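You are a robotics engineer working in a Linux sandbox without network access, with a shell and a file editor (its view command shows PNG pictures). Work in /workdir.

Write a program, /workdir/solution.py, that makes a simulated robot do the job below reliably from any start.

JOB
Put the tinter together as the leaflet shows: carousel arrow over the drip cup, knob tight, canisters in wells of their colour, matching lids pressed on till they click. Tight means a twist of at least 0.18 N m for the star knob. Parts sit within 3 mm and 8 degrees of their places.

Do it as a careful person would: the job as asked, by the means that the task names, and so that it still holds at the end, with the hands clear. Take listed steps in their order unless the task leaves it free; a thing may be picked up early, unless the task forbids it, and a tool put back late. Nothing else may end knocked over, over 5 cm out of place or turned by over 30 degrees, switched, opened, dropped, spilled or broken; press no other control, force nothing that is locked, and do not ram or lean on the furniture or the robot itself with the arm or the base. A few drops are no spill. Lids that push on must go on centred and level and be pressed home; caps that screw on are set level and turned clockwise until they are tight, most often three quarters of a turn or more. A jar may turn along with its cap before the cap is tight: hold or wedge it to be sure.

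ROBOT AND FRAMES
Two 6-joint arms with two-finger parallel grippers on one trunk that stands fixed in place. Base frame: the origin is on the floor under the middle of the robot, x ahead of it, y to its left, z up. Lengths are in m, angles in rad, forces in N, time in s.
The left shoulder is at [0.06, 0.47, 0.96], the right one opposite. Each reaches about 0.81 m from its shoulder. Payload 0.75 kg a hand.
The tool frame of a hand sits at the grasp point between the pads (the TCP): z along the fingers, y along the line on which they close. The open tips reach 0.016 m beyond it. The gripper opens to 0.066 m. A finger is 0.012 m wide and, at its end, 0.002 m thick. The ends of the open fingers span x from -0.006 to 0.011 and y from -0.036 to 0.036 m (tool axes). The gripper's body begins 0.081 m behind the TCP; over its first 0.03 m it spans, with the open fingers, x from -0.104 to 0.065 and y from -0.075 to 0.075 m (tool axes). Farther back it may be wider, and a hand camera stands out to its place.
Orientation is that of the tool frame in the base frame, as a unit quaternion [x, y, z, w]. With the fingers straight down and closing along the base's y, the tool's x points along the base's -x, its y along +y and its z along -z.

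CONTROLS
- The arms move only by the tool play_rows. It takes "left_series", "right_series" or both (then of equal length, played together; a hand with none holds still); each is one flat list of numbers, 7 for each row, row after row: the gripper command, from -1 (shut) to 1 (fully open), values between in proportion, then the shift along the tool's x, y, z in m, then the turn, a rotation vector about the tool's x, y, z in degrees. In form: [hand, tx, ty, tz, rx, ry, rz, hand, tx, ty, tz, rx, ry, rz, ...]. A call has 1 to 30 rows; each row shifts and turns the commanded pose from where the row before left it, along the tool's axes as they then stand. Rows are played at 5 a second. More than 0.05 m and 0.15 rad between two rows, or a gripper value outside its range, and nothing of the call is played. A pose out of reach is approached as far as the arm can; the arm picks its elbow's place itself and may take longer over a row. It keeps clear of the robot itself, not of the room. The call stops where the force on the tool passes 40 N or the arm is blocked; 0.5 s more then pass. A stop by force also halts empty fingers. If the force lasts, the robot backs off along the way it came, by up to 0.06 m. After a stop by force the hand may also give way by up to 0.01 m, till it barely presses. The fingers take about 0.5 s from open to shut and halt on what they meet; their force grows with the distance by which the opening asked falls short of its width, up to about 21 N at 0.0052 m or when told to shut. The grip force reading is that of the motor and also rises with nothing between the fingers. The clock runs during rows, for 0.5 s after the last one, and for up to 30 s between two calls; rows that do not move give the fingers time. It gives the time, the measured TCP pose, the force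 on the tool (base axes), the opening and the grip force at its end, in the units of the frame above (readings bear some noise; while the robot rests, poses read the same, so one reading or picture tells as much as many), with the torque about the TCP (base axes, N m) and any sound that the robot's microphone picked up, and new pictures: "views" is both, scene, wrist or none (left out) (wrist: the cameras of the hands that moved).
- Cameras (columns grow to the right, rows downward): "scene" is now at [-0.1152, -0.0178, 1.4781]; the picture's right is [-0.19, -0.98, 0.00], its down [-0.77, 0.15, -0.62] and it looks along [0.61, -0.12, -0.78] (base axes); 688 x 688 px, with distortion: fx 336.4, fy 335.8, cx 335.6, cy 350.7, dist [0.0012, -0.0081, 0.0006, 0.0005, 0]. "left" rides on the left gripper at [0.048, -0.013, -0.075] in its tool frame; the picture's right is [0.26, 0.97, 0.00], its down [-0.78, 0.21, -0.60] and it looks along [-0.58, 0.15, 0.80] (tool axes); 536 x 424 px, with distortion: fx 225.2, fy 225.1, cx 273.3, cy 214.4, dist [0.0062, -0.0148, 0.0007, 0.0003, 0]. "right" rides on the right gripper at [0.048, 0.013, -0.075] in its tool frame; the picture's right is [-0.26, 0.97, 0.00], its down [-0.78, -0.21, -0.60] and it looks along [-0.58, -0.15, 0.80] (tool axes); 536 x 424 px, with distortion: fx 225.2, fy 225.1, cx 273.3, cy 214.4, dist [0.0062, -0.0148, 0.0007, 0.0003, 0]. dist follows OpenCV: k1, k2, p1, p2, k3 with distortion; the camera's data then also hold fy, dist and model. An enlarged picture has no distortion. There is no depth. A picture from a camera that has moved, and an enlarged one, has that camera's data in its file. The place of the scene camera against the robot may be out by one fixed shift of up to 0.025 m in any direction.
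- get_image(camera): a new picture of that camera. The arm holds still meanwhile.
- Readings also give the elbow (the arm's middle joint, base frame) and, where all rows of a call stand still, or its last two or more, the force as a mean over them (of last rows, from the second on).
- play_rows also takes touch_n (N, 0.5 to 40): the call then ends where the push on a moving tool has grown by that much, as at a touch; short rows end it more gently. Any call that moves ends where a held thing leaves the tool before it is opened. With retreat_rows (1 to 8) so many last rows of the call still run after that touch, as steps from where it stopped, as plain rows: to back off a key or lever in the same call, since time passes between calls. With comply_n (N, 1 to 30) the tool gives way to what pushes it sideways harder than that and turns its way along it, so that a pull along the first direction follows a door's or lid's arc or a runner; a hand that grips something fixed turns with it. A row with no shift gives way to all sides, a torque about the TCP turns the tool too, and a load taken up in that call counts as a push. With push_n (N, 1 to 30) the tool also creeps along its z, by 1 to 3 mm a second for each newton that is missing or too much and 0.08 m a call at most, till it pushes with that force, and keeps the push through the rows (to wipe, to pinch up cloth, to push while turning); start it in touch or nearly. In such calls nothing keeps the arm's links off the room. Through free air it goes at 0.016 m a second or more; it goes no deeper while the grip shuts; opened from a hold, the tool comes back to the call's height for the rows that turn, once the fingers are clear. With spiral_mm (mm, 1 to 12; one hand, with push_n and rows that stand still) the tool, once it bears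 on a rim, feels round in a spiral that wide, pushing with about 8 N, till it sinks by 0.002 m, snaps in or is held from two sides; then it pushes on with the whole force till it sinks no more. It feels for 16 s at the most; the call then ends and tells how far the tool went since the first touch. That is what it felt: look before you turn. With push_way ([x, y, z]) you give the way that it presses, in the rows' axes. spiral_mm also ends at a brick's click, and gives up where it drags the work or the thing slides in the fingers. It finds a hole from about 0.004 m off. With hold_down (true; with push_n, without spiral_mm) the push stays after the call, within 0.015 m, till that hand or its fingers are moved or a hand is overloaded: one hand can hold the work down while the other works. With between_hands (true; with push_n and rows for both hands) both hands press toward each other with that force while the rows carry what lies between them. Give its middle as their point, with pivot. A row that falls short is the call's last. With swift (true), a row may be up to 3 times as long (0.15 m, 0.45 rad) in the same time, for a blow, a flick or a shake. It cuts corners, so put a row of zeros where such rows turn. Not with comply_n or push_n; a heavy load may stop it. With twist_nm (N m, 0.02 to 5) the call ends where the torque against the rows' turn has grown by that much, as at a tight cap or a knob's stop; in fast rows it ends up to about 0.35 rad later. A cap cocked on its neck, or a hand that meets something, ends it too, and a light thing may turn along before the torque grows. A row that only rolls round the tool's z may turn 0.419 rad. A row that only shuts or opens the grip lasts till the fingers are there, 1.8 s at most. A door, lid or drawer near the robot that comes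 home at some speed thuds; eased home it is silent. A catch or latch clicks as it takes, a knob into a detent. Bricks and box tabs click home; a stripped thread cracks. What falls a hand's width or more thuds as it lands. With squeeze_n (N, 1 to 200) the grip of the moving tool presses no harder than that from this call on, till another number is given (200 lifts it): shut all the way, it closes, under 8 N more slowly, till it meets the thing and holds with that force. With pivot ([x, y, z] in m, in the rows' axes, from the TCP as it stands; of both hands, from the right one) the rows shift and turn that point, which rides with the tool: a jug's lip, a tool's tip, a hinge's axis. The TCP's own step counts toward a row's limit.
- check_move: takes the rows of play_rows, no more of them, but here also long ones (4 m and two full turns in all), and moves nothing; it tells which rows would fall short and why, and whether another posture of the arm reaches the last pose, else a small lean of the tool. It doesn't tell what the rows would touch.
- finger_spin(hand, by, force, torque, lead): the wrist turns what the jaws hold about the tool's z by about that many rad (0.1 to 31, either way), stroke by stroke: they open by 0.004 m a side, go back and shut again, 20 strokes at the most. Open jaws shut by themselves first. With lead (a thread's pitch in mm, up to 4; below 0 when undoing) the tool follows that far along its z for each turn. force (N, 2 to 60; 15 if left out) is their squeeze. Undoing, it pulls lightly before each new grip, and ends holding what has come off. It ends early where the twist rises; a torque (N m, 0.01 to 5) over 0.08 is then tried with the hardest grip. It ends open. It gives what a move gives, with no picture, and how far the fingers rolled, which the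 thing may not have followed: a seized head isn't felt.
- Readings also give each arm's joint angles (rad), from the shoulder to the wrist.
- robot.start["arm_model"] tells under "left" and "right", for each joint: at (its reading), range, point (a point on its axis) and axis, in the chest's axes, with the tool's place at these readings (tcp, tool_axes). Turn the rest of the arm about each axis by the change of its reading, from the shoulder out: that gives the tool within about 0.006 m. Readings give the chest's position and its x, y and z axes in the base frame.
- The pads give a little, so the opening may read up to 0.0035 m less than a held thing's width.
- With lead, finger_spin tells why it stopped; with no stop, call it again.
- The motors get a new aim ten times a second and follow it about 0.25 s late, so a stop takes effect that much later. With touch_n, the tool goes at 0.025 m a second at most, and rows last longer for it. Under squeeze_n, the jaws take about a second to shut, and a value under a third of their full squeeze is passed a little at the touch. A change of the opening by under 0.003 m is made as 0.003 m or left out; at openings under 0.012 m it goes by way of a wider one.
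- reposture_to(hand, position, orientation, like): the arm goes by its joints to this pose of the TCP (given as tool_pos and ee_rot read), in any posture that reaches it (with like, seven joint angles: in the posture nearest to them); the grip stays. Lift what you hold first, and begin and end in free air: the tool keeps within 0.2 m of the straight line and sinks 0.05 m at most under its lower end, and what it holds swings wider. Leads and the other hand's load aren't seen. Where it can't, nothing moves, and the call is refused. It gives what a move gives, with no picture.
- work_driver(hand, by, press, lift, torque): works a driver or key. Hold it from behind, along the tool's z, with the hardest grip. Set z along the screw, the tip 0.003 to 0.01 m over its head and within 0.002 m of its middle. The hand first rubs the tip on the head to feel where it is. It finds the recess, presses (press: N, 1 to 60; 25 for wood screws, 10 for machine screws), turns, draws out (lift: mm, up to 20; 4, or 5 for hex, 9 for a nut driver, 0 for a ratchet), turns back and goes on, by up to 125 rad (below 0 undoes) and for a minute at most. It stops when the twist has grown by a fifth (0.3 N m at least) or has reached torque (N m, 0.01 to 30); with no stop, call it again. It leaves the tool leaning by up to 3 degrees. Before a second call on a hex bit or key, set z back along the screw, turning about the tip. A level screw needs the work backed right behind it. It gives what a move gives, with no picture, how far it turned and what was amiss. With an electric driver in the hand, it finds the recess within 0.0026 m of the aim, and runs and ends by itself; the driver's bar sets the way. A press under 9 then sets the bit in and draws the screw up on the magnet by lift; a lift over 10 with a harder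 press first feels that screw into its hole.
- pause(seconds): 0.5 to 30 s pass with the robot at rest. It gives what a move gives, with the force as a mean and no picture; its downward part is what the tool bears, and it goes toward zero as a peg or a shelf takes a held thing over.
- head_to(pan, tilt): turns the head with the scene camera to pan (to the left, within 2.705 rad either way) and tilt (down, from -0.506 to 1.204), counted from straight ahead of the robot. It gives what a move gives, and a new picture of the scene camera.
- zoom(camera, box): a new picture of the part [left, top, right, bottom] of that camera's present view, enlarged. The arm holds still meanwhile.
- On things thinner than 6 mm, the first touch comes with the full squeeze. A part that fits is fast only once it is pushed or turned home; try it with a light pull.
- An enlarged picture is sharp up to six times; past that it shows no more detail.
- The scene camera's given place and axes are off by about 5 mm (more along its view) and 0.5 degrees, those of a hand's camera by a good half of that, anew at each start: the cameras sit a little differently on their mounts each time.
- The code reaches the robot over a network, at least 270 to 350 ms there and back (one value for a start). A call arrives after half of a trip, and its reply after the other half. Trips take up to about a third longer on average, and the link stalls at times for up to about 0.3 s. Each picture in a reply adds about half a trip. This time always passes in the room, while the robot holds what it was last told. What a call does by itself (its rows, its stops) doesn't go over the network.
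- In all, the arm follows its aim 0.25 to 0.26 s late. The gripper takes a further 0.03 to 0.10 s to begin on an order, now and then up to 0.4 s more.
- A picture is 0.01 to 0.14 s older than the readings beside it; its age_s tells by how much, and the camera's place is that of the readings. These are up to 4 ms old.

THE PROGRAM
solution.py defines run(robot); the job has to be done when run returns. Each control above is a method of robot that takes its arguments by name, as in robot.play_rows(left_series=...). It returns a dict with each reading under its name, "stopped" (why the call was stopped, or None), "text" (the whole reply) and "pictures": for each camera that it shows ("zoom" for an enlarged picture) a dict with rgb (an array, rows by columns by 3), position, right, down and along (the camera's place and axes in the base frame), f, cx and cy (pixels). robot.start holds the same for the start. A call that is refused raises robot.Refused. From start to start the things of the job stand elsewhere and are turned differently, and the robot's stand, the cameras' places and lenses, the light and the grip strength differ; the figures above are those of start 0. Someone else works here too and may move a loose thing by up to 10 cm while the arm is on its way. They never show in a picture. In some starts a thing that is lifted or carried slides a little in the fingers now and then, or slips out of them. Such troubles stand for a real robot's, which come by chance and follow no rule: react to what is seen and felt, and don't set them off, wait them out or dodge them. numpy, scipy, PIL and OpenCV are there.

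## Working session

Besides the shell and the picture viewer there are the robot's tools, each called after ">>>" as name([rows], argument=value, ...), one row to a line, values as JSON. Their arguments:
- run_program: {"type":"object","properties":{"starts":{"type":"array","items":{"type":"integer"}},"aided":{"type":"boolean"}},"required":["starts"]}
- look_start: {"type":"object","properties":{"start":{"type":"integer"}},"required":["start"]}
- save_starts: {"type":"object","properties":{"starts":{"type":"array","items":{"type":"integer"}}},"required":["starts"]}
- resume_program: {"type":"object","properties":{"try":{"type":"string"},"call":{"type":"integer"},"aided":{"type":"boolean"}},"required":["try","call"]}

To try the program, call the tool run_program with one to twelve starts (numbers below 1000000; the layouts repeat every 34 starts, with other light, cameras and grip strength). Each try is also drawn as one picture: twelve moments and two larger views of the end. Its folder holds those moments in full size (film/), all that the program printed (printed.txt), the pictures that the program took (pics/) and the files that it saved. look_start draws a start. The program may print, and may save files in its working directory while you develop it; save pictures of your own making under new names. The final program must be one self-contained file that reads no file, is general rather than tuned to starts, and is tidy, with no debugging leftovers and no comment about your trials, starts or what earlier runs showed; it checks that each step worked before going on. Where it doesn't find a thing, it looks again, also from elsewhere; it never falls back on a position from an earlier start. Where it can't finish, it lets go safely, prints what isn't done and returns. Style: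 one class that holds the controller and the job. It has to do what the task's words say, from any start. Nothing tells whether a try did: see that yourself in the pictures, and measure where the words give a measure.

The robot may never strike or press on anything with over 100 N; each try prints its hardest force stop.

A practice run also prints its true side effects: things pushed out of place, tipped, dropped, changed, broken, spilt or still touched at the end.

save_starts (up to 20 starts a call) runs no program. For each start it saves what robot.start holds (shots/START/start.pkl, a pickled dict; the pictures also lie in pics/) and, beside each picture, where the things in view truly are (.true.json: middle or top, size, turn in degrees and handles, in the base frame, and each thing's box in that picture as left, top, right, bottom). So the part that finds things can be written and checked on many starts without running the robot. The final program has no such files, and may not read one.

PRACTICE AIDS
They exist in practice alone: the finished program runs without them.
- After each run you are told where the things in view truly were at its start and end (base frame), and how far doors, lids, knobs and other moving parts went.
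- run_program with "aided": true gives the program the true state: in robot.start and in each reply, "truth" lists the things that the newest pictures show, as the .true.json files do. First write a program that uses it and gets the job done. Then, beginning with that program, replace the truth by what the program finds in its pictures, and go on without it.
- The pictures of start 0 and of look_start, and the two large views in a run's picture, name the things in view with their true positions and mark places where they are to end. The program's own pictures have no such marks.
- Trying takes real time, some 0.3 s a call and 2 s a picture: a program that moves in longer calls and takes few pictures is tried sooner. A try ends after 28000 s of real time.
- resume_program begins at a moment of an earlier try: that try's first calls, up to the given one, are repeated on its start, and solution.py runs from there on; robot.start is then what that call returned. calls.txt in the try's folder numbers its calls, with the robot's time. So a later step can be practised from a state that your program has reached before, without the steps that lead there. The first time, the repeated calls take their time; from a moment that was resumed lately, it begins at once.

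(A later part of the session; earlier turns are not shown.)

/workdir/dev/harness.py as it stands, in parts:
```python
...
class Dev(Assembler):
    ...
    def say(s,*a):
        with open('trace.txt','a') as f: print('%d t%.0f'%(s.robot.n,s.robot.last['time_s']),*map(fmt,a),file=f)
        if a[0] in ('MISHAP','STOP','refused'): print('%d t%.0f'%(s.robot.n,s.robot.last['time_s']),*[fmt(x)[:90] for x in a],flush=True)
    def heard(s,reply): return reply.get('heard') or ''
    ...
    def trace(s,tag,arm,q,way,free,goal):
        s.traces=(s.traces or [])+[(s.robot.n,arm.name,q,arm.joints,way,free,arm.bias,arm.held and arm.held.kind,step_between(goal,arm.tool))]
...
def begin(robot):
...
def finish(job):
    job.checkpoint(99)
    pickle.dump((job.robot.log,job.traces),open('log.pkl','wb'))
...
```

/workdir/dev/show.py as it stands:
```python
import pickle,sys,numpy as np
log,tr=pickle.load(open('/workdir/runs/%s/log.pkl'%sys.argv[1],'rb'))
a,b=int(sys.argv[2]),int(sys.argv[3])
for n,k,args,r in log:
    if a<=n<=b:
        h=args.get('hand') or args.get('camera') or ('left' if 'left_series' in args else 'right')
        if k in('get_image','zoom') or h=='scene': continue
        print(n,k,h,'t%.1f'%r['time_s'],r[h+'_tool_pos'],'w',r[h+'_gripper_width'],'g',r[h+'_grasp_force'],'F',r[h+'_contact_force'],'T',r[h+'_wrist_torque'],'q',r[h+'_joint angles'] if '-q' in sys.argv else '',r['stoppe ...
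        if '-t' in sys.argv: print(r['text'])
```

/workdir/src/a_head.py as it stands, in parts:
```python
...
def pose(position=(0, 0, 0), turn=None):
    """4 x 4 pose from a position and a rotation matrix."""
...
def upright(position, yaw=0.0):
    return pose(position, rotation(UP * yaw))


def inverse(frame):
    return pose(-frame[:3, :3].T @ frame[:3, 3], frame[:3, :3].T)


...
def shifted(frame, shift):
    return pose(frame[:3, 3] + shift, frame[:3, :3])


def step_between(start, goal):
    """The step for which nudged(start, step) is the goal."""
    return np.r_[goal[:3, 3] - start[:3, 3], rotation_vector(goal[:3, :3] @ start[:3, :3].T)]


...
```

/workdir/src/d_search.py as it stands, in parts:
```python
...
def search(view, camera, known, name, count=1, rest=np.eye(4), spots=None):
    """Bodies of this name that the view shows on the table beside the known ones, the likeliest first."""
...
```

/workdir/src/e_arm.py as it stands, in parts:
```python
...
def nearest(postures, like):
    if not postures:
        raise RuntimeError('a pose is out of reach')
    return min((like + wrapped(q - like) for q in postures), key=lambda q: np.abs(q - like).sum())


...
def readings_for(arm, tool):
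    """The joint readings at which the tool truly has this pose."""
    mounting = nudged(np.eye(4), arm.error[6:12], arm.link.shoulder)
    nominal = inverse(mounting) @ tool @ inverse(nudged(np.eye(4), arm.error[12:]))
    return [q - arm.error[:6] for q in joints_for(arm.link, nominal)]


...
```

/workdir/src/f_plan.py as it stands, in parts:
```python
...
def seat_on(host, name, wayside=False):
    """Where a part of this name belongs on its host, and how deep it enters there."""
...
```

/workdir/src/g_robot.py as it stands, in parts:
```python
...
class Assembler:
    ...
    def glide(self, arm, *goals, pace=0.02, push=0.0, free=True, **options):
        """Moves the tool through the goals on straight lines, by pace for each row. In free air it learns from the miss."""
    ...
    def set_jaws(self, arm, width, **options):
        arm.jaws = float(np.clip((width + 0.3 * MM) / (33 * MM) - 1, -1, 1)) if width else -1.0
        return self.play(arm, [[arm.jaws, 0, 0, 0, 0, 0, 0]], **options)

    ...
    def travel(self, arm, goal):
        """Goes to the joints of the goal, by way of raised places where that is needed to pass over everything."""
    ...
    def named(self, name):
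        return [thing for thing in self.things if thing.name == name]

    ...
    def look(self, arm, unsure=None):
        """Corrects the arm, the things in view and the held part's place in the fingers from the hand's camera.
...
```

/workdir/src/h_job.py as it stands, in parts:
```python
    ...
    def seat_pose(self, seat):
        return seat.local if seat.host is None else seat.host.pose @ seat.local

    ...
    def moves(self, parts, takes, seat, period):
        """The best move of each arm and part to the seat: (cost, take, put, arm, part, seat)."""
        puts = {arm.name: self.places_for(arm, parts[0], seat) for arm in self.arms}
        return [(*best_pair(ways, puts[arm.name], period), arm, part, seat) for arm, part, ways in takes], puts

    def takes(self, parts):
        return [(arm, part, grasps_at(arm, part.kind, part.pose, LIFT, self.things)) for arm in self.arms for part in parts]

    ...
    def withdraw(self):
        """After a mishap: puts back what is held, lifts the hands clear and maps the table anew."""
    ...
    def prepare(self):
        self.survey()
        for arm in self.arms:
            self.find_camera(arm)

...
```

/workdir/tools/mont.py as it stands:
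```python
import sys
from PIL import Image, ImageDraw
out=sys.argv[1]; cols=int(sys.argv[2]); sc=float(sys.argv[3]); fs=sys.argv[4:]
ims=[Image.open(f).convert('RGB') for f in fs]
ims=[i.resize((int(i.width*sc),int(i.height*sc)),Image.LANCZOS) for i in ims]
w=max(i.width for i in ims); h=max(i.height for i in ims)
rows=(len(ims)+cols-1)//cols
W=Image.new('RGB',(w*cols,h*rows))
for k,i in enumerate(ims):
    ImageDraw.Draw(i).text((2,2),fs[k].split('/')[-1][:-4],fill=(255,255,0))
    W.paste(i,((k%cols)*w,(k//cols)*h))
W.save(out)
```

```bash
cd /workdir && for s in 104 114; do grep -v "  look\|travel\|survey" runs/021_start$s/trace.txt | cut -c1-150 | awk '/pressed/{p=$0;next} /after/{a=$0;next} /TRUTH/{ if(a!=""){print a, "|", substr(p,index(p,"pressed")), "|", substr($0,index($0,"TRUTH")); a=""} else print; next} {print}' | cut -c1-230 | head -60; done
```

```text
6 t5 mount left [1.2 1.7 3.1 0.7 0.9 -0.7] 0.62
8 t5 mount right [-3.8 1.9 0.9 -2.4 -0.8 0.7] 0.37
16 t36   width 46.2 miss [0.6 0.6 0.1 -0.6 -4.1 5.8] 83 0.71
25 t46   above [1.4 -1.8 11.9 0.9 -1.6 -7.1]
26 t46     TRUTH [('green tint can', [0.412, -0.329, 0.777])]
28 t50   PECK [0.9 -1.5 2.4 -0.0 -0.7 0.5]
29 t50     TRUTH [('green tint can', [0.413, -0.33, 0.778])]
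31 t54   after 6 [1.3 -1.4 1.9 -3.5 -4.9 0.8] | pressed 6  46.20 | TRUTH [('green tint can', [0.413, -0.33, 0.777])]
34 t59   after 10 [1.9 -0.6 2.1 1.5 -8.1 2.2] | pressed 10  46.20 | TRUTH [('green tint can', [0.414, -0.33, 0.777])]
37 t64   after 14 [2.0 -0.6 1.9 2.0 -8.5 -1.7] | pressed 14  46.20 | TRUTH [('green tint can', [0.414, -0.33, 0.777])]
40 t69   after 18 [1.7 -0.8 1.9 0.1 -7.0 -0.5] | pressed 18  46.20 | TRUTH [('green tint can', [0.414, -0.33, 0.777])]
43 t74   after 22 [1.8 -0.8 2.0 0.9 -7.3 -1.9] | pressed 22  46.20 | TRUTH [('green tint can', [0.414, -0.33, 0.777])]
46 t79   after 26 [1.6 -1.1 0.8 0.1 -6.5 3.5] | pressed 26 snap 46.20 | TRUTH [('green tint can', [0.414, -0.33, 0.778])]
51 t84   left [0.4 -0.9 0.1 3.6 2.3 16.9]
52 t84     TRUTH [('green tint can', [0.414, -0.331, 0.777])]
61 t101   width 46.5 miss [0.9 0.5 -0.2 3.1 -3.8 -0.8] 81 0.79
69 t110   above [-0.1 -1.2 10.9 -0.3 -1.0 35.2]
70 t110     TRUTH [('red tint canis', [0.425, -0.408, 0.777])]
72 t114   PECK [-0.6 -1.3 4.3 -4.2 -2.6 10.3]
73 t114     TRUTH [('red tint canis', [0.425, -0.409, 0.777])]
75 t119   after 6 [0.1 0.1 1.6 0.9 -3.6 12.8] | pressed 6  46.50 | TRUTH [('red tint canis', [0.424, -0.409, 0.778])]
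78 t124   after 10 [-0.1 -0.2 1.5 -0.6 -4.8 4.4] | pressed 10  46.50 | TRUTH [('red tint canis', [0.424, -0.409, 0.777])]
81 t129   after 14 [-0.0 -0.1 1.6 -0.9 -2.7 6.1] | pressed 14  46.50 | TRUTH [('red tint canis', [0.424, -0.409, 0.777])]
84 t134   after 18 [-0.1 -0.2 1.5 -0.2 -3.2 2.0] | pressed 18  46.50 | TRUTH [('red tint canis', [0.424, -0.409, 0.777])]
87 t138   after 22 [0.1 -0.4 1.5 -2.3 -3.2 -0.5] | pressed 22  46.50 | TRUTH [('red tint canis', [0.424, -0.409, 0.777])]
90 t144   after 26 [0.5 -0.2 1.6 -0.5 -4.1 4.6] | pressed 26  46.50 | TRUTH [('red tint canis', [0.424, -0.409, 0.777])]
93 t149   after 30 [-0.1 -0.1 1.5 -1.7 -1.8 1.3] | pressed 30  46.50 | TRUTH [('red tint canis', [0.424, -0.409, 0.777])]
96 t153   after 35 [-0.0 -0.1 1.5 0.2 -2.5 1.0] | pressed 35  46.50 | TRUTH [('red tint canis', [0.424, -0.409, 0.777])]
99 t158   after 40 [0.1 -0.4 0.4 -0.2 -2.0 2.7] | pressed 40 snap 46.50 | TRUTH [('red tint canis', [0.424, -0.409, 0.777])]
104 t164   left [0.1 -0.2 0.1 2.2 -0.7 3.4]
105 t164     TRUTH [('red tint canis', [0.424, -0.409, 0.777])]
114 t180   width 46.9 miss [0.3 -1.0 -0.0 1.2 -0.9 4.3] 81 0.69
123 t190   above [-0.4 -1.2 10.6 -4.2 2.0 1.7]
124 t190     TRUTH [('yellow tint ca', [0.389, -0.243, 0.777])]
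126 t194   PECK [0.3 -0.1 1.6 -1.0 -1.3 28.8]
127 t194     TRUTH [('yellow tint ca', [0.39, -0.244, 0.777])]
129 t198   after 6 [0.5 0.7 1.0 5.4 -4.7 3.8] | pressed 6  46.90 | TRUTH [('yellow tint ca', [0.391, -0.243, 0.777])]
132 t203   after 10 [0.5 0.1 1.0 1.7 -3.0 -2.1] | pressed 10  46.90 | TRUTH [('yellow tint ca', [0.39, -0.244, 0.778])]
135 t208   after 14 [0.3 -0.2 1.1 -0.1 -4.7 2.4] | pressed 14  46.90 | TRUTH [('yellow tint ca', [0.39, -0.244, 0.778])]
138 t213   after 18 [0.4 -0.3 1.1 0.1 -5.3 3.1] | pressed 18  46.90 | TRUTH [('yellow tint ca', [0.39, -0.244, 0.778])]
141 t218   after 22 [0.4 -0.5 1.1 -0.5 -2.5 0.2] | pressed 22  46.90 | TRUTH [('yellow tint ca', [0.39, -0.244, 0.778])]
144 t223   after 26 [0.2 -0.4 1.3 2.7 -2.3 4.7] | pressed 26  46.90 | TRUTH [('yellow tint ca', [0.39, -0.244, 0.777])]
147 t228   after 30 [0.9 -0.6 1.1 0.6 -5.3 3.8] | pressed 30  46.90 | TRUTH [('yellow tint ca', [0.39, -0.244, 0.778])]
150 t233   after 35 [1.1 -0.5 1.1 2.6 -5.2 1.9] | pressed 35  46.90 | TRUTH [('yellow tint ca', [0.391, -0.244, 0.778])]
153 t237   after 40 [0.4 -0.8 1.2 2.6 -2.6 1.1] | pressed 40  46.50 | TRUTH [('yellow tint ca', [0.391, -0.244, 0.777])]
156 t242   after 46 [0.5 -0.9 1.1 2.8 -1.4 2.3] | pressed 46  46.50 | TRUTH [('yellow tint ca', [0.391, -0.244, 0.777])]
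161 t248   left [0.4 -0.7 -0.0 3.4 1.1 -5.1]
162 t248     TRUTH [('yellow tint ca', [0.391, -0.244, 0.777])]
162 t248 == checkpoint 99
6 t4 mount left [0.8 -1.2 1.1 1.3 0.5 -1.9] 0.65
8 t4 mount right [2.9 2.6 -6.7 1.0 -1.0 -0.8] 0.33
16 t34   width 46.9 miss [0.4 1.3 0.1 0.9 -3.5 4.2] 74 0.74
24 t43   above [0.5 -0.8 11.0 3.4 -1.3 6.4]
25 t43     TRUTH [('green tint can', [0.359, -0.44, 0.777])]
27 t47   PECK [0.7 -1.3 3.2 4.1 -5.0 -24.6]
28 t47     TRUTH [('green tint can', [0.36, -0.442, 0.777])]
30 t52   after 6 [1.6 -1.4 3.2 4.6 -7.1 -7.8] | pressed 6  46.90 | TRUTH [('green tint can', [0.36, -0.442, 0.777])]
33 t56   after 10 [1.8 -1.4 3.3 6.0 -7.0 -4.5] | pressed 10  46.90 | TRUTH [('green tint can', [0.361, -0.442, 0.777])]
36 t61   after 14 [2.0 -1.4 3.2 5.1 -6.5 -9.4] | pressed 14  46.90 | TRUTH [('green tint can', [0.361, -0.442, 0.777])]
39 t66   after 18 [1.6 -1.4 2.1 3.9 -7.4 0.9] | pressed 18 snap 46.90 | TRUTH [('green tint can', [0.361, -0.442, 0.777])]
44 t72   left [0.8 -0.8 1.2 3.8 4.6 7.2]
45 t72     TRUTH [('green tint can', [0.361, -0.442, 0.777])]
53 t86   width 46.2 miss [1.2 -1.2 -0.4 4.8 1.5 -0.8] 75 0.63
62 t95   above [0.5 -0.3 10.5 4.6 5.4 1.2]
63 t95     TRUTH [('red tint canis', [0.429, -0.505, 0.777])]
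65 t99   PECK [0.2 -0.5 2.6 1.3 2.1 5.4]
66 t99     TRUTH [('red tint canis', [0.429, -0.505, 0.777])]
68 t104   after 6 [0.2 -0.4 2.6 3.2 1.6 1.9] | pressed 6  46.20 | TRUTH [('red tint canis', [0.43, -0.505, 0.777])]
71 t109   after 10 [0.3 -0.5 2.6 2.5 0.7 2.5] | pressed 10  46.20 | TRUTH [('red tint canis', [0.43, -0.505, 0.777])]
74 t114   after 14 [0.2 -0.5 2.6 2.7 1.3 4.2] | pressed 14  46.20 | TRUTH [('red tint canis', [0.43, -0.505, 0.778])]
77 t118   after 18 [0.2 -0.5 2.6 3.0 1.3 4.4] | pressed 18  46.20 | TRUTH [('red tint canis', [0.43, -0.505, 0.778])]
80 t123   after 22 [0.3 -0.5 2.6 2.0 2.0 5.9] | pressed 22  46.20 | TRUTH [('red tint canis', [0.43, -0.505, 0.778])]
83 t128   after 26 [0.2 -0.6 2.4 -0.1 2.3 4.4] | pressed 26  45.90 | TRUTH [('red tint canis', [0.431, -0.505, 0.778])]
86 t133   after 30 [0.3 -0.5 2.4 -0.7 1.2 5.1] | pressed 30  45.60 | TRUTH [('red tint canis', [0.431, -0.505, 0.778])]
89 t138   after 35 [0.3 -0.4 2.5 0.1 1.0 3.1] | pressed 35  45.60 | TRUTH [('red tint canis', [0.431, -0.505, 0.778])]
92 t143   after 40 [0.3 -0.5 2.4 2.0 -0.1 5.6] | pressed 40  45.70 | TRUTH [('red tint canis', [0.431, -0.505, 0.778])]
95 t147   after 46 [0.9 -1.3 -5.9 4.5 14.4 14.9] | pressed 46  45.10 | TRUTH [('red tint canis', [0.428, -0.504, 0.78])]
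100 t153   left [-0.4 0.6 2.6 -2.4 -3.8 2.2]
101 t153     TRUTH [('red tint canis', [0.428, -0.504, 0.777])]
110 t167   width 46.8 miss [1.8 -0.3 -0.0 0.0 -4.1 -4.3] 74 0.77
119 t178   above [-0.7 0.2 10.9 -0.9 0.1 4.4]
120 t178     TRUTH [('yellow tint ca', [0.33, -0.32, 0.777])]
122 t181   PECK [-0.6 -0.4 2.2 3.2 5.2 1.1]
123 t181     TRUTH [('yellow tint ca', [0.329, -0.32, 0.778])]
125 t186   after 6 [0.1 -0.6 2.2 1.8 2.4 -1.3] | pressed 6  46.60 | TRUTH [('yellow tint ca', [0.329, -0.32, 0.777])]
128 t191   after 10 [0.4 -0.2 2.3 1.6 0.7 -2.3] | pressed 10  46.60 | TRUTH [('yellow tint ca', [0.329, -0.32, 0.777])]
131 t196   after 14 [0.3 -0.4 2.4 -0.2 0.0 -4.3] | pressed 14  46.60 | TRUTH [('yellow tint ca', [0.329, -0.32, 0.777])]
134 t201   after 18 [0.3 -0.2 2.4 1.0 0.3 -1.5] | pressed 18  46.60 | TRUTH [('yellow tint ca', [0.33, -0.32, 0.778])]
137 t206   after 22 [0.5 -0.1 2.4 1.1 1.6 1.5] | pressed 22  46.60 | TRUTH [('yellow tint ca', [0.33, -0.32, 0.778])]
140 t210   after 26 [0.5 0.1 2.7 0.5 0.9 0.4] | pressed 26  46.60 | TRUTH [('yellow tint ca', [0.33, -0.32, 0.778])]
143 t215   after 30 [0.6 0.3 2.3 1.4 -0.5 0.5] | pressed 30  46.60 | TRUTH [('yellow tint ca', [0.33, -0.32, 0.778])]
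146 t220   after 35 [-0.0 -0.1 2.4 -2.1 3.8 4.4] | pressed 35  46.40 | TRUTH [('yellow tint ca', [0.33, -0.32, 0.777])]
149 t225   after 40 [0.2 0.2 3.0 -1.1 7.9 20.3] | pressed 40  45.70 | TRUTH [('yellow tint ca', [0.329, -0.32, 0.778])]
152 t230   after 46 [0.7 -1.1 -3.4 -6.9 8.9 43.3] | pressed 46  45.30 | TRUTH [('yellow tint ca', [0.328, -0.321, 0.779])]
157 t235   left [-0.3 -0.5 0.8 0.5 -2.2 -1.3]
158 t235     TRUTH [('yellow tint ca', [0.328, -0.321, 0.777])]
158 t235 == checkpoint 99
```

```bash
cd /workdir && cat > solution.py <<'E'
exec(open('/workdir/dev/harness.py').read())
TIP=np.array([-1,0,16.8])*MM
def run(robot):
    job,step,cfg=begin(robot)
    try:
        job.prepare()
        for paint in ('green','red','yellow','blue'):
          try:
            lid=job.named(paint+' lid')[0]; host=job.named(paint+' canister')[0]
            seat=seat_on(host,lid.name); seat.mouths=np.array([6*MM])
            cost,take,put,arm,part,seat=min(job.moves([lid],job.takes([lid]),seat,None)[0],key=lambda m:m[0])
            if cost==np.inf: continue
            job.take(arm,part,take)
            turn=put[2]-take[2]
            frame=lambda: job.seat_pose(seat)@upright([0,0,0],turn)
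            over=lambda h,a=0.0: shifted(frame(),h*UP+a)@inverse(arm.grip)
            job.travel(arm,nearest(readings_for(arm,over(26*MM)),put[3:])); job.look(arm)
            for k in range(6):
                job.glide(arm,over(11*MM),pace=8*MM,free=not k); job.look(arm)
                r=job.glide(arm,over(8*MM),over(1*MM),pace=2*MM,free=False); job.look(arm)
                job.say('  PECK',step_between(frame(),part.pose)*1e3,job.heard(r))
                if (part.pose-frame())[2,3]<4.5*MM: break
            job.glide(arm,arm.tool,free=False)
            arm.held,part.seat,part.pose=None,seat,frame()
            job.set_jaws(arm,0.064)
            axes=arm.tool[:3,:3]
            tips=lambda h: pose(frame()[:3,3]+(16*MM+h)*UP-axes@TIP,axes)
            job.glide(arm,tips(8*MM),pace=0.012); job.set_jaws(arm,0.02); job.look(arm,part)
            job.say('  left',step_between(frame(),part.pose)*1e3)
            s=False
            for f in (10,15,20,25,30,35,40,45,50,55,60,70):
                r=job.glide(arm,tips(0),pace=0.0005,free=False,push=f); s='snap' in job.heard(r); job.look(arm,part)
                job.say('  press',f,np.array(r[arm.name+'_contact_force']),step_between(tips(0),arm.tool)*1e3,'lid',step_between(frame(),part.pose)*1e3,job.heard(r))
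                if s or r['stopped']: break
            print(paint,'pecks',k+1,'snap',s,'at',f,r[arm.name+'_contact_force'])
            job.glide(arm,tips(10*MM),pace=0.012,free=False); job.glide(arm,tips(45*MM),pace=0.012); job.set_jaws(arm,0.064); job.look(arm,part)
            job.say('  left',step_between(frame(),part.pose)*1e3)
          except RuntimeError as e:
            job.say('MISHAP',e); job.withdraw()
    except Exception: traceback.print_exc(file=__import__('sys').stdout)
    finish(job)
E
```

```text
(no output)
```

>>> run_program(starts=[104,114])

```text
start 104: the program ran to its end; ended at 228 s after 150 calls; force stops 0; side effects: none; picture: runs/022_start104/film.png
truly, at the start (base frame, m): drip cup middle [0.418, 0.337, 0.756], turned -120.0 degrees; tinter carousel middle [0.499, 0.152, 0.757], turned -93.0 degrees; brass spacer middle [0.518, 0.356, 0.744], turned -63.0 degrees; red tint canister middle [0.425, -0.408, 0.777], turned -31.0 degrees; tint stirrer middle [0.605, -0.231, 0.794], turned 19.0 degrees; pump plunger middle [0.771, -0.27, 0.799], turned -106.0 degrees; yellow tint canister middle [0.389, -0.243, 0.777], turned 30.0 degrees; tint stirrer middle [0.639, -0.347, 0.794], turned 6.0 degrees; pump plunger middle [0.757, -0.318, 0.799], turned -106.0 degrees; blue tint canister middle [0.314, -0.383, 0.777], turned -15.0 degrees; tint stirrer middle [0.601, -0.412, 0.794], turned 13.0 degrees; pump plunger middle [0.743, -0.366, 0.799], turned -106.0 degrees; green tint canister middle [0.412, -0.329, 0.777], turned 0.0 degrees; tint stirrer middle [0.643, -0.496, 0.794], turned 0.0 degrees; pump plunger middle [0.729, -0.414, 0.799], turned -106.0 degrees; star knob middle [0.692, 0.327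, 0.754], turned -110.0 degrees
truly, at the end (base frame, m): drip cup middle [0.418, 0.337, 0.756], turned -120.0 degrees; tinter carousel middle [0.499, 0.152, 0.757], turned -93.0 degrees; brass spacer middle [0.518, 0.356, 0.744], turned -63.0 degrees; red tint canister middle [0.428, -0.41, 0.777], turned -30.0 degrees; tint stirrer middle [0.605, -0.231, 0.794], turned 19.0 degrees; pump plunger middle [0.771, -0.27, 0.799], turned -106.0 degrees; yellow tint canister middle [0.391, -0.243, 0.777], turned 30.0 degrees; tint stirrer middle [0.639, -0.347, 0.794], turned 6.0 degrees; pump plunger middle [0.757, -0.318, 0.799], turned -106.0 degrees; blue tint canister middle [0.314, -0.383, 0.777], turned -15.0 degrees; tint stirrer middle [0.601, -0.412, 0.794], turned 13.0 degrees; pump plunger middle [0.743, -0.366, 0.799], turned -106.0 degrees; green tint canister middle [0.414, -0.328, 0.777], turned 1.0 degrees; tint stirrer middle [0.643, -0.496, 0.794], turned 0.0 degrees; pump plunger middle [0.729, -0.414, 0.799], turned -106.0 degrees; star knob middle [0.692, 0.327, 0.754], turned -110.0 degrees
green pecks 2 snap True at 20 [-2.8, -3.1, 17.9]
red pecks 1 snap True at 20 [-8.3, -1.7, 21.2]
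yellow pecks 1 snap True at 30 [-3.3, -4.3, 26.7]
blue pecks 1 snap True at 15 [1.3, -1.9, 19.9]

start 114: the program ran to its end; ended at 227 s after 149 calls; force stops 0; side effects: none; picture: runs/022_start114/film.png
truly, at the start (base frame, m): drip cup middle [0.419, 0.243, 0.756], turned -103.0 degrees; tinter carousel middle [0.55, 0.025, 0.757], turned -107.0 degrees; brass spacer middle [0.506, 0.254, 0.744], turned -102.0 degrees; red tint canister middle [0.429, -0.505, 0.777], turned -1.0 degrees; tint stirrer middle [0.62, -0.31, 0.794], turned 30.0 degrees; pump plunger middle [0.748, -0.391, 0.799], turned -84.0 degrees; yellow tint canister middle [0.33, -0.32, 0.777], turned -32.0 degrees; tint stirrer middle [0.635, -0.436, 0.794], turned 1.0 degrees; pump plunger middle [0.753, -0.441, 0.799], turned -84.0 degrees; blue tint canister middle [0.439, -0.61, 0.777], turned 21.0 degrees; tint stirrer middle [0.661, -0.498, 0.794], turned -10.0 degrees; pump plunger middle [0.759, -0.49, 0.799], turned -84.0 degrees; green tint canister middle [0.359, -0.44, 0.777], turned 0.0 degrees; tint stirrer middle [0.606, -0.596, 0.794], turned -31.0 degrees; pump plunger middle [0.764, -0.54, 0.799], turned -84.0 degrees; star knob middle [0.574, 0.244, 0.754], turned -75.0 degrees
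truly, at the end (base frame, m): drip cup middle [0.419, 0.243, 0.756], turned -103.0 degrees; tinter carousel middle [0.55, 0.025, 0.757], turned -107.0 degrees; brass spacer middle [0.506, 0.254, 0.744], turned -102.0 degrees; red tint canister middle [0.428, -0.505, 0.777], turned -2.0 degrees; tint stirrer middle [0.62, -0.31, 0.794], turned 30.0 degrees; pump plunger middle [0.748, -0.391, 0.799], turned -84.0 degrees; yellow tint canister middle [0.328, -0.319, 0.777], turned -31.0 degrees; tint stirrer middle [0.635, -0.436, 0.794], turned 1.0 degrees; pump plunger middle [0.753, -0.441, 0.799], turned -84.0 degrees; blue tint canister middle [0.439, -0.61, 0.777], turned 20.0 degrees; tint stirrer middle [0.661, -0.498, 0.794], turned -10.0 degrees; pump plunger middle [0.759, -0.49, 0.799], turned -84.0 degrees; green tint canister middle [0.36, -0.44, 0.777], turned 0.0 degrees; tint stirrer middle [0.606, -0.596, 0.794], turned -31.0 degrees; pump plunger middle [0.764, -0.54, 0.799], turned -84.0 degrees; star knob middle [0.574, 0.244, 0.754], turned -75.0 degrees
green pecks 1 snap True at 10 [-3.0, -3.4, 18.9]
red pecks 2 snap True at 30 [0.7, -0.9, 27.7]
yellow pecks 1 snap True at 25 [0.5, -3.6, 28.0]
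blue pecks 1 snap True at 20 [-3.1, -0.2, 19.4]
```

```bash
cd /workdir && for s in 104 114; do grep -v "  look\|travel\|survey" runs/022_start$s/trace.txt | cut -c1-150 | head -60; done
```

```text
6 t5 mount left [1.2 1.7 3.0 0.9 1.0 -0.7] 0.62
8 t5 mount right [-3.8 1.9 0.9 -2.4 -0.8 0.8] 0.35
16 t32   width 46.2 miss [0.9 -0.2 0.5 -2.3 -4.1 3.5] 83 0.75
27 t44   PECK [1.5 -0.7 4.8 3.5 -4.7 1.5] 
31 t50   PECK [0.3 -0.0 1.9 1.3 1.2 4.9] 
36 t56   left [0.6 -0.4 1.3 0.8 0.8 -0.0]
38 t61   press 10 [-2.2 -3.7 13.8] [0.7 -2.8 2.8 1.9 -5.9 0.5] lid [1.1 1.0 1.1 -4.4 0.9 0.0] 
40 t64   press 15 [-4.0 -3.2 15.6] [1.0 -2.7 2.6 2.6 -5.5 -3.8] lid [1.5 1.2 1.0 -4.8 1.5 0.0] 
42 t68   press 20 [-2.8 -3.1 17.9] [0.7 -3.2 1.8 -0.2 -2.5 -2.9] lid [1.2 0.6 0.1 -5.3 -1.5 -19.5] snap
46 t73   left [0.3 0.6 0.0 -6.1 -3.4 -15.2]
54 t87   width 46.5 miss [3.1 0.6 3.0 5.4 -11.8 -1.1] 81 0.79
64 t99   PECK [0.1 -0.9 1.6 -8.5 2.0 28.0] 
69 t105   left [0.2 -0.8 1.1 4.7 -2.3 3.5]
71 t110   press 10 [-4.0 0.5 14.1] [-4.6 -0.0 2.4 -8.8 10.4 -2.3] lid [0.9 -0.9 0.8 5.5 2.1 -9.1] 
73 t115   press 15 [-6.4 -0.4 17.5] [-4.3 1.3 2.2 -7.7 4.8 -0.7] lid [1.3 0.3 0.7 0.4 5.4 -35.8] 
75 t119   press 20 [-8.3 -1.7 21.2] [-4.6 1.3 1.4 -9.8 8.7 1.4] lid [0.9 0.3 -0.1 -0.3 6.1 -52.6] snap
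79 t124   left [0.3 -0.0 -0.3 2.2 3.7 -40.9]
88 t139   width 46.9 miss [1.4 1.5 -0.3 0.7 -2.0 2.7] 82 0.68
99 t152   PECK [0.7 -0.2 1.9 3.9 -3.2 24.7] 
104 t158   left [-0.1 -0.4 0.8 1.5 0.6 -3.0]
106 t163   press 10 [-1.9 -2.9 12.4] [-0.9 -2.6 2.4 2.6 4.3 1.9] lid [0.4 0.3 0.4 -2.1 4.0 -4.5] 
108 t167   press 15 [-5.5 -3.0 14.8] [-0.6 -2.5 2.2 0.1 5.2 4.1] lid [0.6 0.4 0.3 -3.6 9.3 -6.7] 
110 t170   press 20 [-1.6 -2.6 17.9] [-0.7 -2.5 2.1 -0.1 4.1 5.1] lid [0.5 0.4 0.2 -3.4 12.3 -5.4] 
112 t173   press 25 [-2.5 -2.5 20.3] [-0.7 -2.6 2.1 -0.8 4.2 4.9] lid [0.5 0.4 0.3 -3.8 14.7 -4.6] 
114 t177   press 30 [-3.3 -4.3 26.7] [-1.0 -2.8 1.1 -0.2 3.5 10.0] lid [0.1 0.0 -0.7 -3.0 15.0 -5.3] snap
118 t182   left [0.0 0.2 -1.1 -3.8 13.8 -9.2]
126 t195   width 45.8 miss [1.7 -0.5 1.8 1.6 -5.3 -3.7] 82 0.79
137 t208   PECK [0.9 0.3 1.0 7.6 1.9 -8.1] 
142 t215   left [0.6 0.2 0.9 -0.3 0.3 1.4]
144 t220   press 10 [0.5 -2.0 14.0] [0.2 -1.5 1.8 -2.3 3.4 4.5] lid [1.1 0.3 0.4 0.2 -1.1 0.2] 
146 t222   press 15 [1.3 -1.9 19.9] [-0.0 -1.7 1.2 -3.8 4.1 4.7] lid [1.0 0.1 0.1 2.8 -4.0 0.2] snap
150 t228   left [1.1 0.1 -0.1 4.2 -3.1 4.2]
150 t228 == checkpoint 99
6 t4 mount left [0.8 -1.2 1.1 1.5 0.6 -2.0] 0.65
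8 t4 mount right [2.9 2.6 -6.7 0.9 -1.0 -0.7] 0.33
16 t32   width 46.9 miss [2.1 1.1 0.8 -0.2 -9.4 2.2] 74 0.73
26 t43   PECK [0.1 -0.9 2.8 5.3 -3.4 -19.1] 
31 t50   left [0.4 -0.2 2.2 1.5 0.1 1.1]
33 t55   press 10 [-3.0 -3.4 18.9] [-0.4 -0.8 3.8 4.6 -4.9 0.8] lid [0.2 0.4 1.1 -0.4 0.8 29.4] snap
37 t60   left [-0.2 0.3 1.1 -1.6 1.3 8.3]
45 t73   width 46.2 miss [0.1 -0.4 -0.3 3.2 1.8 0.9] 74 0.66
56 t85   PECK [0.3 0.3 6.3 10.2 -0.9 4.0] 
60 t90   PECK [-0.3 -0.6 2.2 3.3 2.9 18.3] 
65 t97   left [-0.6 -0.4 1.9 1.5 -2.5 0.0]
67 t102   press 10 [-0.2 -1.2 14.7] [0.5 -1.2 4.6 1.2 1.0 -0.1] lid [-0.6 0.0 2.0 -0.6 -3.5 -0.0] 
69 t106   press 15 [1.1 -2.4 17.7] [0.6 -1.2 4.4 0.4 -0.3 -0.1] lid [-0.5 0.0 1.8 -0.4 -3.8 -0.0] 
71 t110   press 20 [1.3 -1.8 20.4] [0.7 -1.2 4.2 0.9 -3.9 2.3] lid [-0.4 0.0 1.6 -0.1 -3.5 -0.0] 
73 t113   press 25 [-0.2 -1.8 23.7] [0.6 -1.2 4.0 -1.0 -1.8 0.4] lid [-0.5 0.1 1.5 0.5 -4.3 -0.0] 
75 t117   press 30 [0.7 -0.9 27.7] [0.5 -1.5 3.3 -2.9 -1.5 0.6] lid [-0.5 -0.2 0.9 1.4 -5.8 -0.0] snap
79 t122   left [-0.4 -0.1 0.7 0.8 -6.4 -3.2]
87 t134   width 46.8 miss [0.3 -0.8 -0.3 0.5 -2.1 -1.1] 73 0.75
98 t147   PECK [-0.3 0.1 2.0 1.5 1.6 -1.8] 
103 t153   left [-0.4 -0.2 1.2 -1.3 -2.6 -3.6]
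105 t158   press 10 [1.6 -4.3 20.1] [2.2 -1.5 4.6 4.8 1.8 2.0] lid [-0.2 0.2 1.1 -3.7 0.3 -3.9] 
107 t162   press 15 [-0.1 -2.9 23.0] [2.1 -1.6 4.1 1.7 3.4 -6.0] lid [-0.2 0.1 0.9 -3.9 1.4 -7.0] 
109 t166   press 20 [0.6 -2.8 23.0] [2.1 -1.6 4.0 1.4 2.9 -6.1] lid [-0.2 0.0 0.8 -4.0 0.5 -6.6] 
111 t170   press 25 [0.5 -3.6 28.0] [2.1 -1.9 3.5 1.9 0.7 -1.5] lid [-0.1 -0.2 0.3 -2.2 1.7 -6.6] snap
115 t175   left [0.2 -0.4 -0.6 -3.5 -1.9 -8.0]
123 t188   width 46.0 miss [0.9 0.8 1.4 1.9 -5.1 1.2] 74 0.81
134 t201   PECK [0.4 -0.5 2.5 4.2 -5.0 19.1] 
139 t208   left [-0.1 -0.1 2.1 0.6 -0.8 -3.7]
141 t213   press 10 [-4.0 -2.1 15.5] [-0.7 -2.2 5.1 -2.1 -11.9 5.5] lid [0.5 -0.1 2.2 0.3 1.4 0.7] 
143 t217   press 15 [-1.6 0.3 16.8] [-0.7 -2.4 4.9 -1.6 -7.8 -3.7] lid [0.5 -0.3 2.1 0.7 1.1 -1.0] 
145 t221   press 20 [-3.1 -0.2 19.4] [-1.1 -2.3 4.1 -6.9 -8.9 0.9] lid [0.1 -0.3 1.3 0.0 0.3 3.1] snap
149 t226   left [0.0 0.5 1.1 -3.5 -1.4 -6.3]
149 t226 == checkpoint 99
```

```bash
cd /workdir && sed -n 262,285p runs/019_start139/trace.txt | cut -c1-170; python tools/mont.py /tmp/m.png 3 0.5 runs/019_start139/look_363.jpg runs/019_start139/look_365.jpg runs/019_start139/look_367.jpg 2>&1 | tail -1; ls runs/019_start139 | grep "look_3[56]"
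```

```text
347 t419     look [-0.1 0.0 0.2 0.2 0.1 0.1] held 170 0.84 [0.2 -0.1 -0.0 -1.8 -3.7 -0.9] 
347 t419   seen [0.0 -0.2 1.1 -2.1 -6.5 -1.1]
351 t424     look [0.1 -0.2 -0.3 -0.4 -1.0 -0.4] 
351 t424   left [0.3 -0.3 1.1 -0.9 -8.7 -3.0] 131 0.88
351 t424   travel 0.04 0.04
356 t430     look [1.0 -0.2 -0.6 -1.6 2.9 0.2] 
358 t432     look [-0.0 -0.1 0.2 0.4 -0.8 -0.3] 
360 t436   width 45.0 miss [-1.1 -0.7 -0.1 -2.0 3.6 2.7] 148 0.83
361 t436     look [-0.1 0.1 0.0 0.1 -0.0 -0.2] held 144 0.77 [-0.3 -0.2 0.2 0.9 -2.2 -1.0] 
363 t438     look [-0.0 -0.1 0.2 0.3 -0.0 -0.3] held 142 0.17 [2.8 0.6 0.5 2.2 -16.9 -1.2] 
365 t441     look [-0.1 0.0 -0.1 0.8 0.1 0.6] held 141 0.19 [0.2 0.0 -0.1 0.3 -3.7 -2.0] 
367 t443     look [-0.1 -0.1 0.1 0.2 0.1 -0.2] held 143 0.18 [-0.1 0.1 0.2 -0.8 1.6 -2.1] 
367 t443   travel 0 0
369 t445     look [-0.1 0.2 -0.3 -0.1 0.5 0.6] held 146 0.15 [0.4 0.1 0.2 0.2 -1.5 -2.3] 
371 t447     look [0.2 -0.1 0.4 -0.2 -0.4 -0.3] held 141 0.13 [1.4 0.4 0.3 4.0 -20.5 -1.2] 
371 t447   above 0.00 [4.8 3.9 23.1 23.5 -31.4 -2.5]
373 t451     look [0.1 -0.1 0.0 0.4 0.0 -0.3] held 143 0.06 [-1.1 -0.3 -0.0 0.4 -1.7 2.1] 
373 t451   PECK yellow canister 0.00 0 [3.0 5.0 8.2 26.7 -9.2 -4.6]
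375 t453     look [0.1 0.1 -0.2 -0.2 0.5 0.4] held 149 0.27 [-3.1 -0.3 -0.3 -2.8 10.6 1.7] 
375 t453   above 0.00 [-1.2 2.3 7.8 7.6 3.4 -0.6]
377 t456     look [0.0 -0.0 0.1 0.3 -0.1 0.2] held 149 0.30 [-0.4 0.1 -0.6 -0.7 6.3 -2.6] 
377 t456   PECK yellow canister 0.00 1 [-0.9 2.9 7.0 9.2 11.7 -3.3]
379 t458     look [-0.2 0.0 -0.2 0.3 0.1 0.2] held 149 0.30 [-0.3 0.0 -0.3 -0.3 4.8 -0.9] 
379 t458   above 0.00 [-0.7 2.8 6.6 6.9 0.4 2.2]
look_35.jpg
look_351.jpg
look_356.jpg
look_358.jpg
look_361.jpg
look_363.jpg
look_365.jpg
look_367.jpg
look_369.jpg
```

```bash
cd /workdir && python tools/mont.py /tmp/m.png 2 0.6 runs/019_start139/look_361.jpg runs/019_start139/look_363.jpg runs/019_start139/look_367.jpg runs/019_start139/look_379.jpg; python dev/show.py 019_start139 358 368
```

```text
359 play_rows right t434.2 [0.3378, -0.0407, 0.7892] w 0.0622 g 0.0 F [0.5, -0.5, 1.5] T [-0.05, -0.01, -0.03] q   
360 play_rows right t436.0 [0.3373, -0.0409, 0.7888] w 0.045 g 21.2 F [0.9, 0.5, 4.2] T [-0.19, 0.04, 0.0] q   
362 play_rows right t438.4 [0.337, -0.0415, 0.8329] w 0.0451 g 21.0 F [-0.1, -0.5, -3.4] T [0.04, 0.0, 0.05] q   
364 play_rows right t440.9 [0.337, -0.0412, 0.8916] w 0.0451 g 20.6 F [0.6, 0.0, -3.3] T [0.01, -0.08, 0.04] q   
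366 play_rows right t443.2 [0.337, -0.041, 0.8321] w 0.0451 g 21.0 F [0.7, 0.3, 1.5] T [-0.05, 0.04, -0.05] q   
368 reposture_to right t444.9 [0.3373, -0.0405, 0.8206] w 0.0456 g 20.4 F [-3.2, -7.2, 14.9] T [-0.02, 0.1, 0.06] q   
```

View /tmp/m.png

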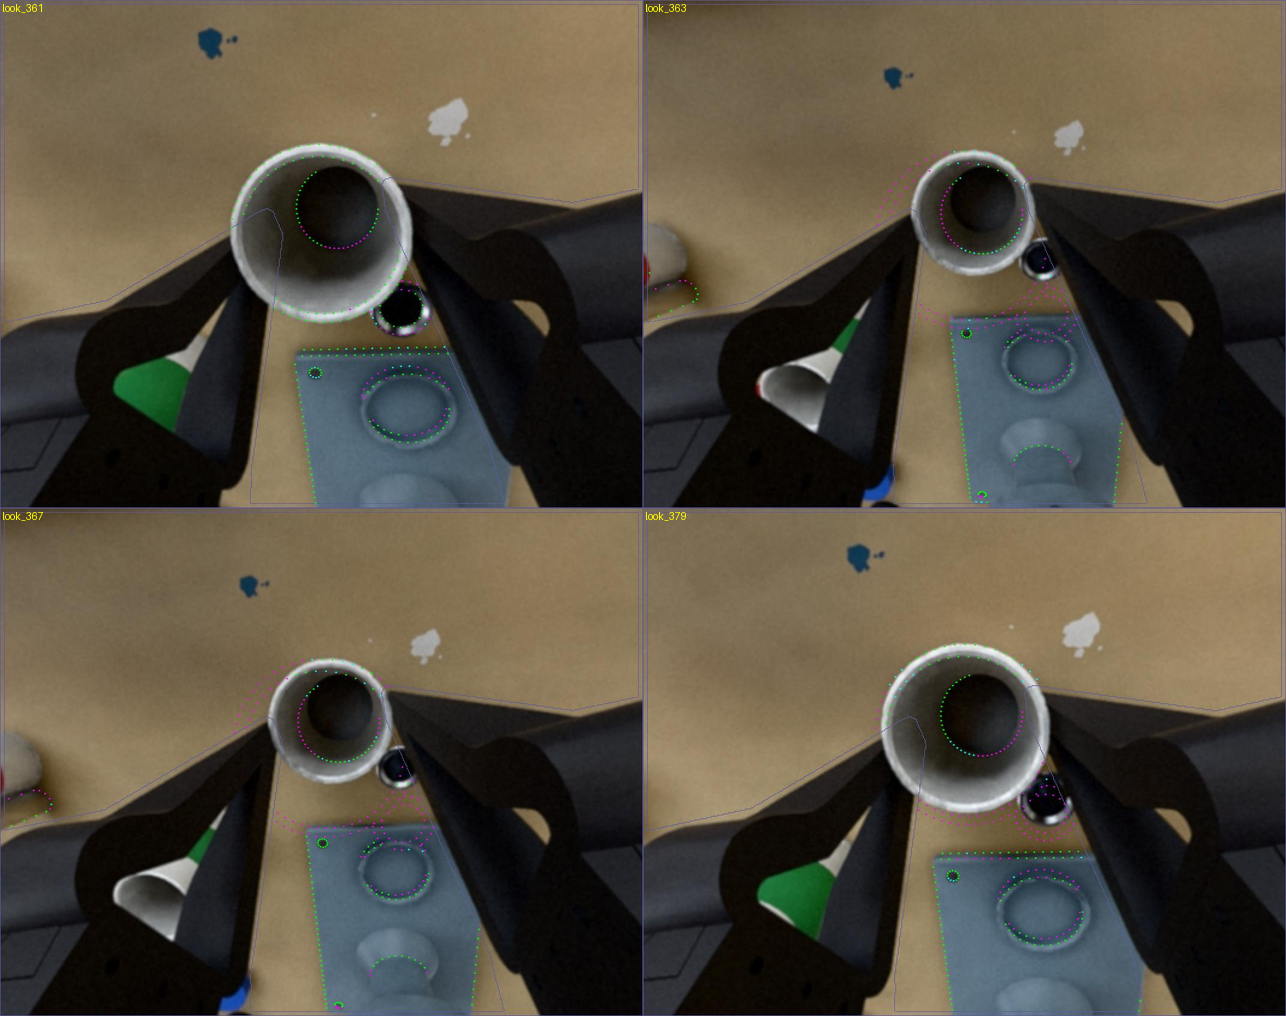

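```bash
cd /workdir && cat > dev/stats.py <<'E'
import sys,glob,re,collections,numpy as np
left=collections.defaultdict(list); held=collections.defaultdict(list); width=collections.defaultdict(list); pecks=collections.defaultdict(list); low=collections.Counter()
for pat in sys.argv[1:]:
  for f in sorted(glob.glob('/workdir/runs/%s*/trace.txt'%pat)):
    kind=None; fin=''
    for l in open(f):
        m=re.match(r'\d+ t\d+ (?:\w+ )?(\w+) (left|right) lean/heading',l)
        if m: kind=m.group(1); fin='' if 'final' in l else '-way'
        m=re.search(r'  left \[(.*?)\] (\d+) ([\d.]+)',l)
        if m and kind: v=[float(x) for x in m.group(1).split()]; left[kind+fin].append([np.hypot(*v[:2]),v[2],int(m.group(2)),float(m.group(3))])
        m=re.search(r'held (\d+) ([\d.]+)',l)
        if m and kind: held[kind].append([int(m.group(1)),float(m.group(2))])
        m=re.search(r'width ([\d.]+) miss \[(.*?)\] (\d+) ([\d.]+)',l)
        if m and kind: width[kind].append([float(m.group(1)),int(m.group(3)),float(m.group(4))])
        m=re.search(r'PECK .*? ([\d.]+) (\d+) \[',l)
        if m and kind: pecks[kind+fin+' '+m.group(1)].append(int(m.group(2)))
        for n,s,p in re.findall(r"\('([\w ]+)', (\d+), ([\d.]+)\)",l):
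            if float(p)<0.1: low[n.split()[-1],int(s)>=40]+=1
np.set_printoptions(precision=2,suppress=True,linewidth=200)
for t,d in (('left xy,z,seen,support',left),('held seen,support',held),('width,seen,support',width)):
    print(t)
    for k,v in d.items(): v=np.array(v); print('  %-14s n=%d'%(k,len(v)),'min',v.min(0),'med',np.median(v,0),'max',v.max(0))
print({k:np.bincount(v).tolist() for k,v in pecks.items()}); print(low)
E
python dev/stats.py 013 018 020_start104
```

```text
left xy,z,seen,support
  cup            n=5 min [ 0.82 -0.8  96.    0.97] med [  0.91  -0.1  102.     1.  ] max [  1.43   1.6  105.     1.  ]
  carousel-way   n=3 min [  0.1   -0.3  395.     0.73] med [  0.1    0.1  399.     0.75] max [  1.3    0.2  429.     0.76]
  carousel       n=4 min [  0.2   -1.3  371.     0.72] med [  0.32  -0.3  389.5    0.76] max [  0.61   0.5  396.     0.84]
  spacer-way     n=2 min [ 0.1  -1.5  34.    0.65] med [ 0.41 -0.45 41.5   0.71] max [ 0.73  0.6  49.    0.76]
  spacer         n=4 min [ 0.14 -0.3  29.    0.76] med [ 0.4   0.6  37.    0.89] max [ 0.71  2.   58.    0.97]
  knob-way       n=2 min [ 0.  -0.2 24.   1. ] med [ 1.14 -0.05 24.    1.  ] max [ 2.28  0.1  24.    1.  ]
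  knob           n=4 min [ 0. -0. 21.  0.] med [ 0.23  3.1  24.    0.21] max [ 0.32  8.1  24.    0.25]
  canister-way   n=1 min [  1.24  -0.1  113.     0.86] med [  1.24  -0.1  113.     0.86] max [  1.24  -0.1  113.     0.86]
  canister       n=12 min [  0.22   0.4  104.     0.85] med [  0.94   0.7  109.5    0.88] max [  1.24   1.1  115.     0.94]
  stirrer        n=7 min [ 0.1 -1.3  1.   0. ] med [ 0.58 -0.1   3.    0.  ] max [3.24 0.4  9.   0.44]
  stirrer-way    n=2 min [ 0.42 -0.5  18.    0.94] med [ 0.66 -0.35 18.    0.97] max [ 0.89 -0.2  18.    1.  ]
  lid-way        n=2 min [ 0.58 -0.6  65.    0.82] med [ 0.74 -0.45 65.    0.83] max [ 0.89 -0.3  65.    0.85]
  lid            n=4 min [ 0.36  1.8  49.    0.89] med [ 0.36  2.6  52.5   0.96] max [ 1.17  3.7  54.    1.  ]
  plunger        n=4 min [ 0.2  -0.2  10.    0.54] med [ 0.21  0.05 11.    0.85] max [ 0.36  0.4  13.    0.91]
held seen,support
  cup            n=40 min [111.     0.87] med [118.5    0.92] max [132.   1.]
  carousel       n=96 min [413.     0.67] med [456.5    0.74] max [482.     0.81]
  spacer         n=44 min [38.   0.3] med [62.    0.57] max [73.    0.91]
  knob           n=36 min [20.    0.23] med [22.5   0.57] max [24.  1.]
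  canister       n=83 min [99.    0.51] med [129.    0.8] max [141.     0.91]
  stirrer        n=60 min [0. 0.] med [5.   0.95] max [10.  1.]
  lid            n=62 min [47.    0.62] med [72.5   0.81] max [86.  1.]
  plunger        n=26 min [9.   0.71] med [10.    0.92] max [15.  1.]
width,seen,support
  cup            n=5 min [ 43.5  118.     0.96] med [ 44.4  122.     0.98] max [ 44.5  130.     0.99]
  carousel       n=8 min [ 35.   438.     0.72] med [ 35.6  445.     0.77] max [ 35.8  473.     0.89]
  spacer         n=6 min [28.3  47.    0.51] med [28.3  61.5   0.59] max [28.8  67.    0.67]
  knob           n=6 min [30.2 30.   0.6] med [30.3 30.   1. ] max [30.4 30.   1. ]
  canister       n=17 min [ 44.5  122.     0.73] med [ 44.8  132.     0.83] max [ 45.4  138.     0.91]
  stirrer        n=10 min [ 8.4  18.    0.78] med [ 8.6 19.5  1. ] max [ 8.8 32.   1. ]
  lid            n=6 min [45.5  79.    0.71] med [46.35 81.5   0.8 ] max [46.9  83.    0.81]
  plunger        n=4 min [17.5 15.   0.8] med [17.5  15.5   0.91] max [17.5  19.    0.95]
{'cup 6.70': [2, 1, 1, 1, 1], 'carousel-way 0.00': [3], 'carousel 55.00': [5], 'carousel 38.00': [4, 1, 1, 1, 1, 1, 1, 1], 'carousel 6.60': [4], 'spacer-way 0.00': [2], 'spacer 21.00': [4], 'spacer 4.00': [4], 'knob-way 0.00': [2], 'knob 12.00': [2], 'canister-way 0.00': [1], 'canister 10.60': [12], 'stirrer 70.00': [7, 2], 'cup 4.70': [3, 1], 'stirrer-way 0.00': [2], 'carousel 0.00': [1, 1, 1, 1, 1, 1, 1, 1], 'lid-way 0.00': [2], 'knob 4.60': [2], 'carousel 36.00': [1], 'lid 44.00': [4], 'lid 6.00': [4], 'plunger 55.00': [4]}
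Counter({('base', False): 3, ('stirrer', False): 3, ('cup', True): 1, ('knob', False): 1, ('canister', False): 1})
```

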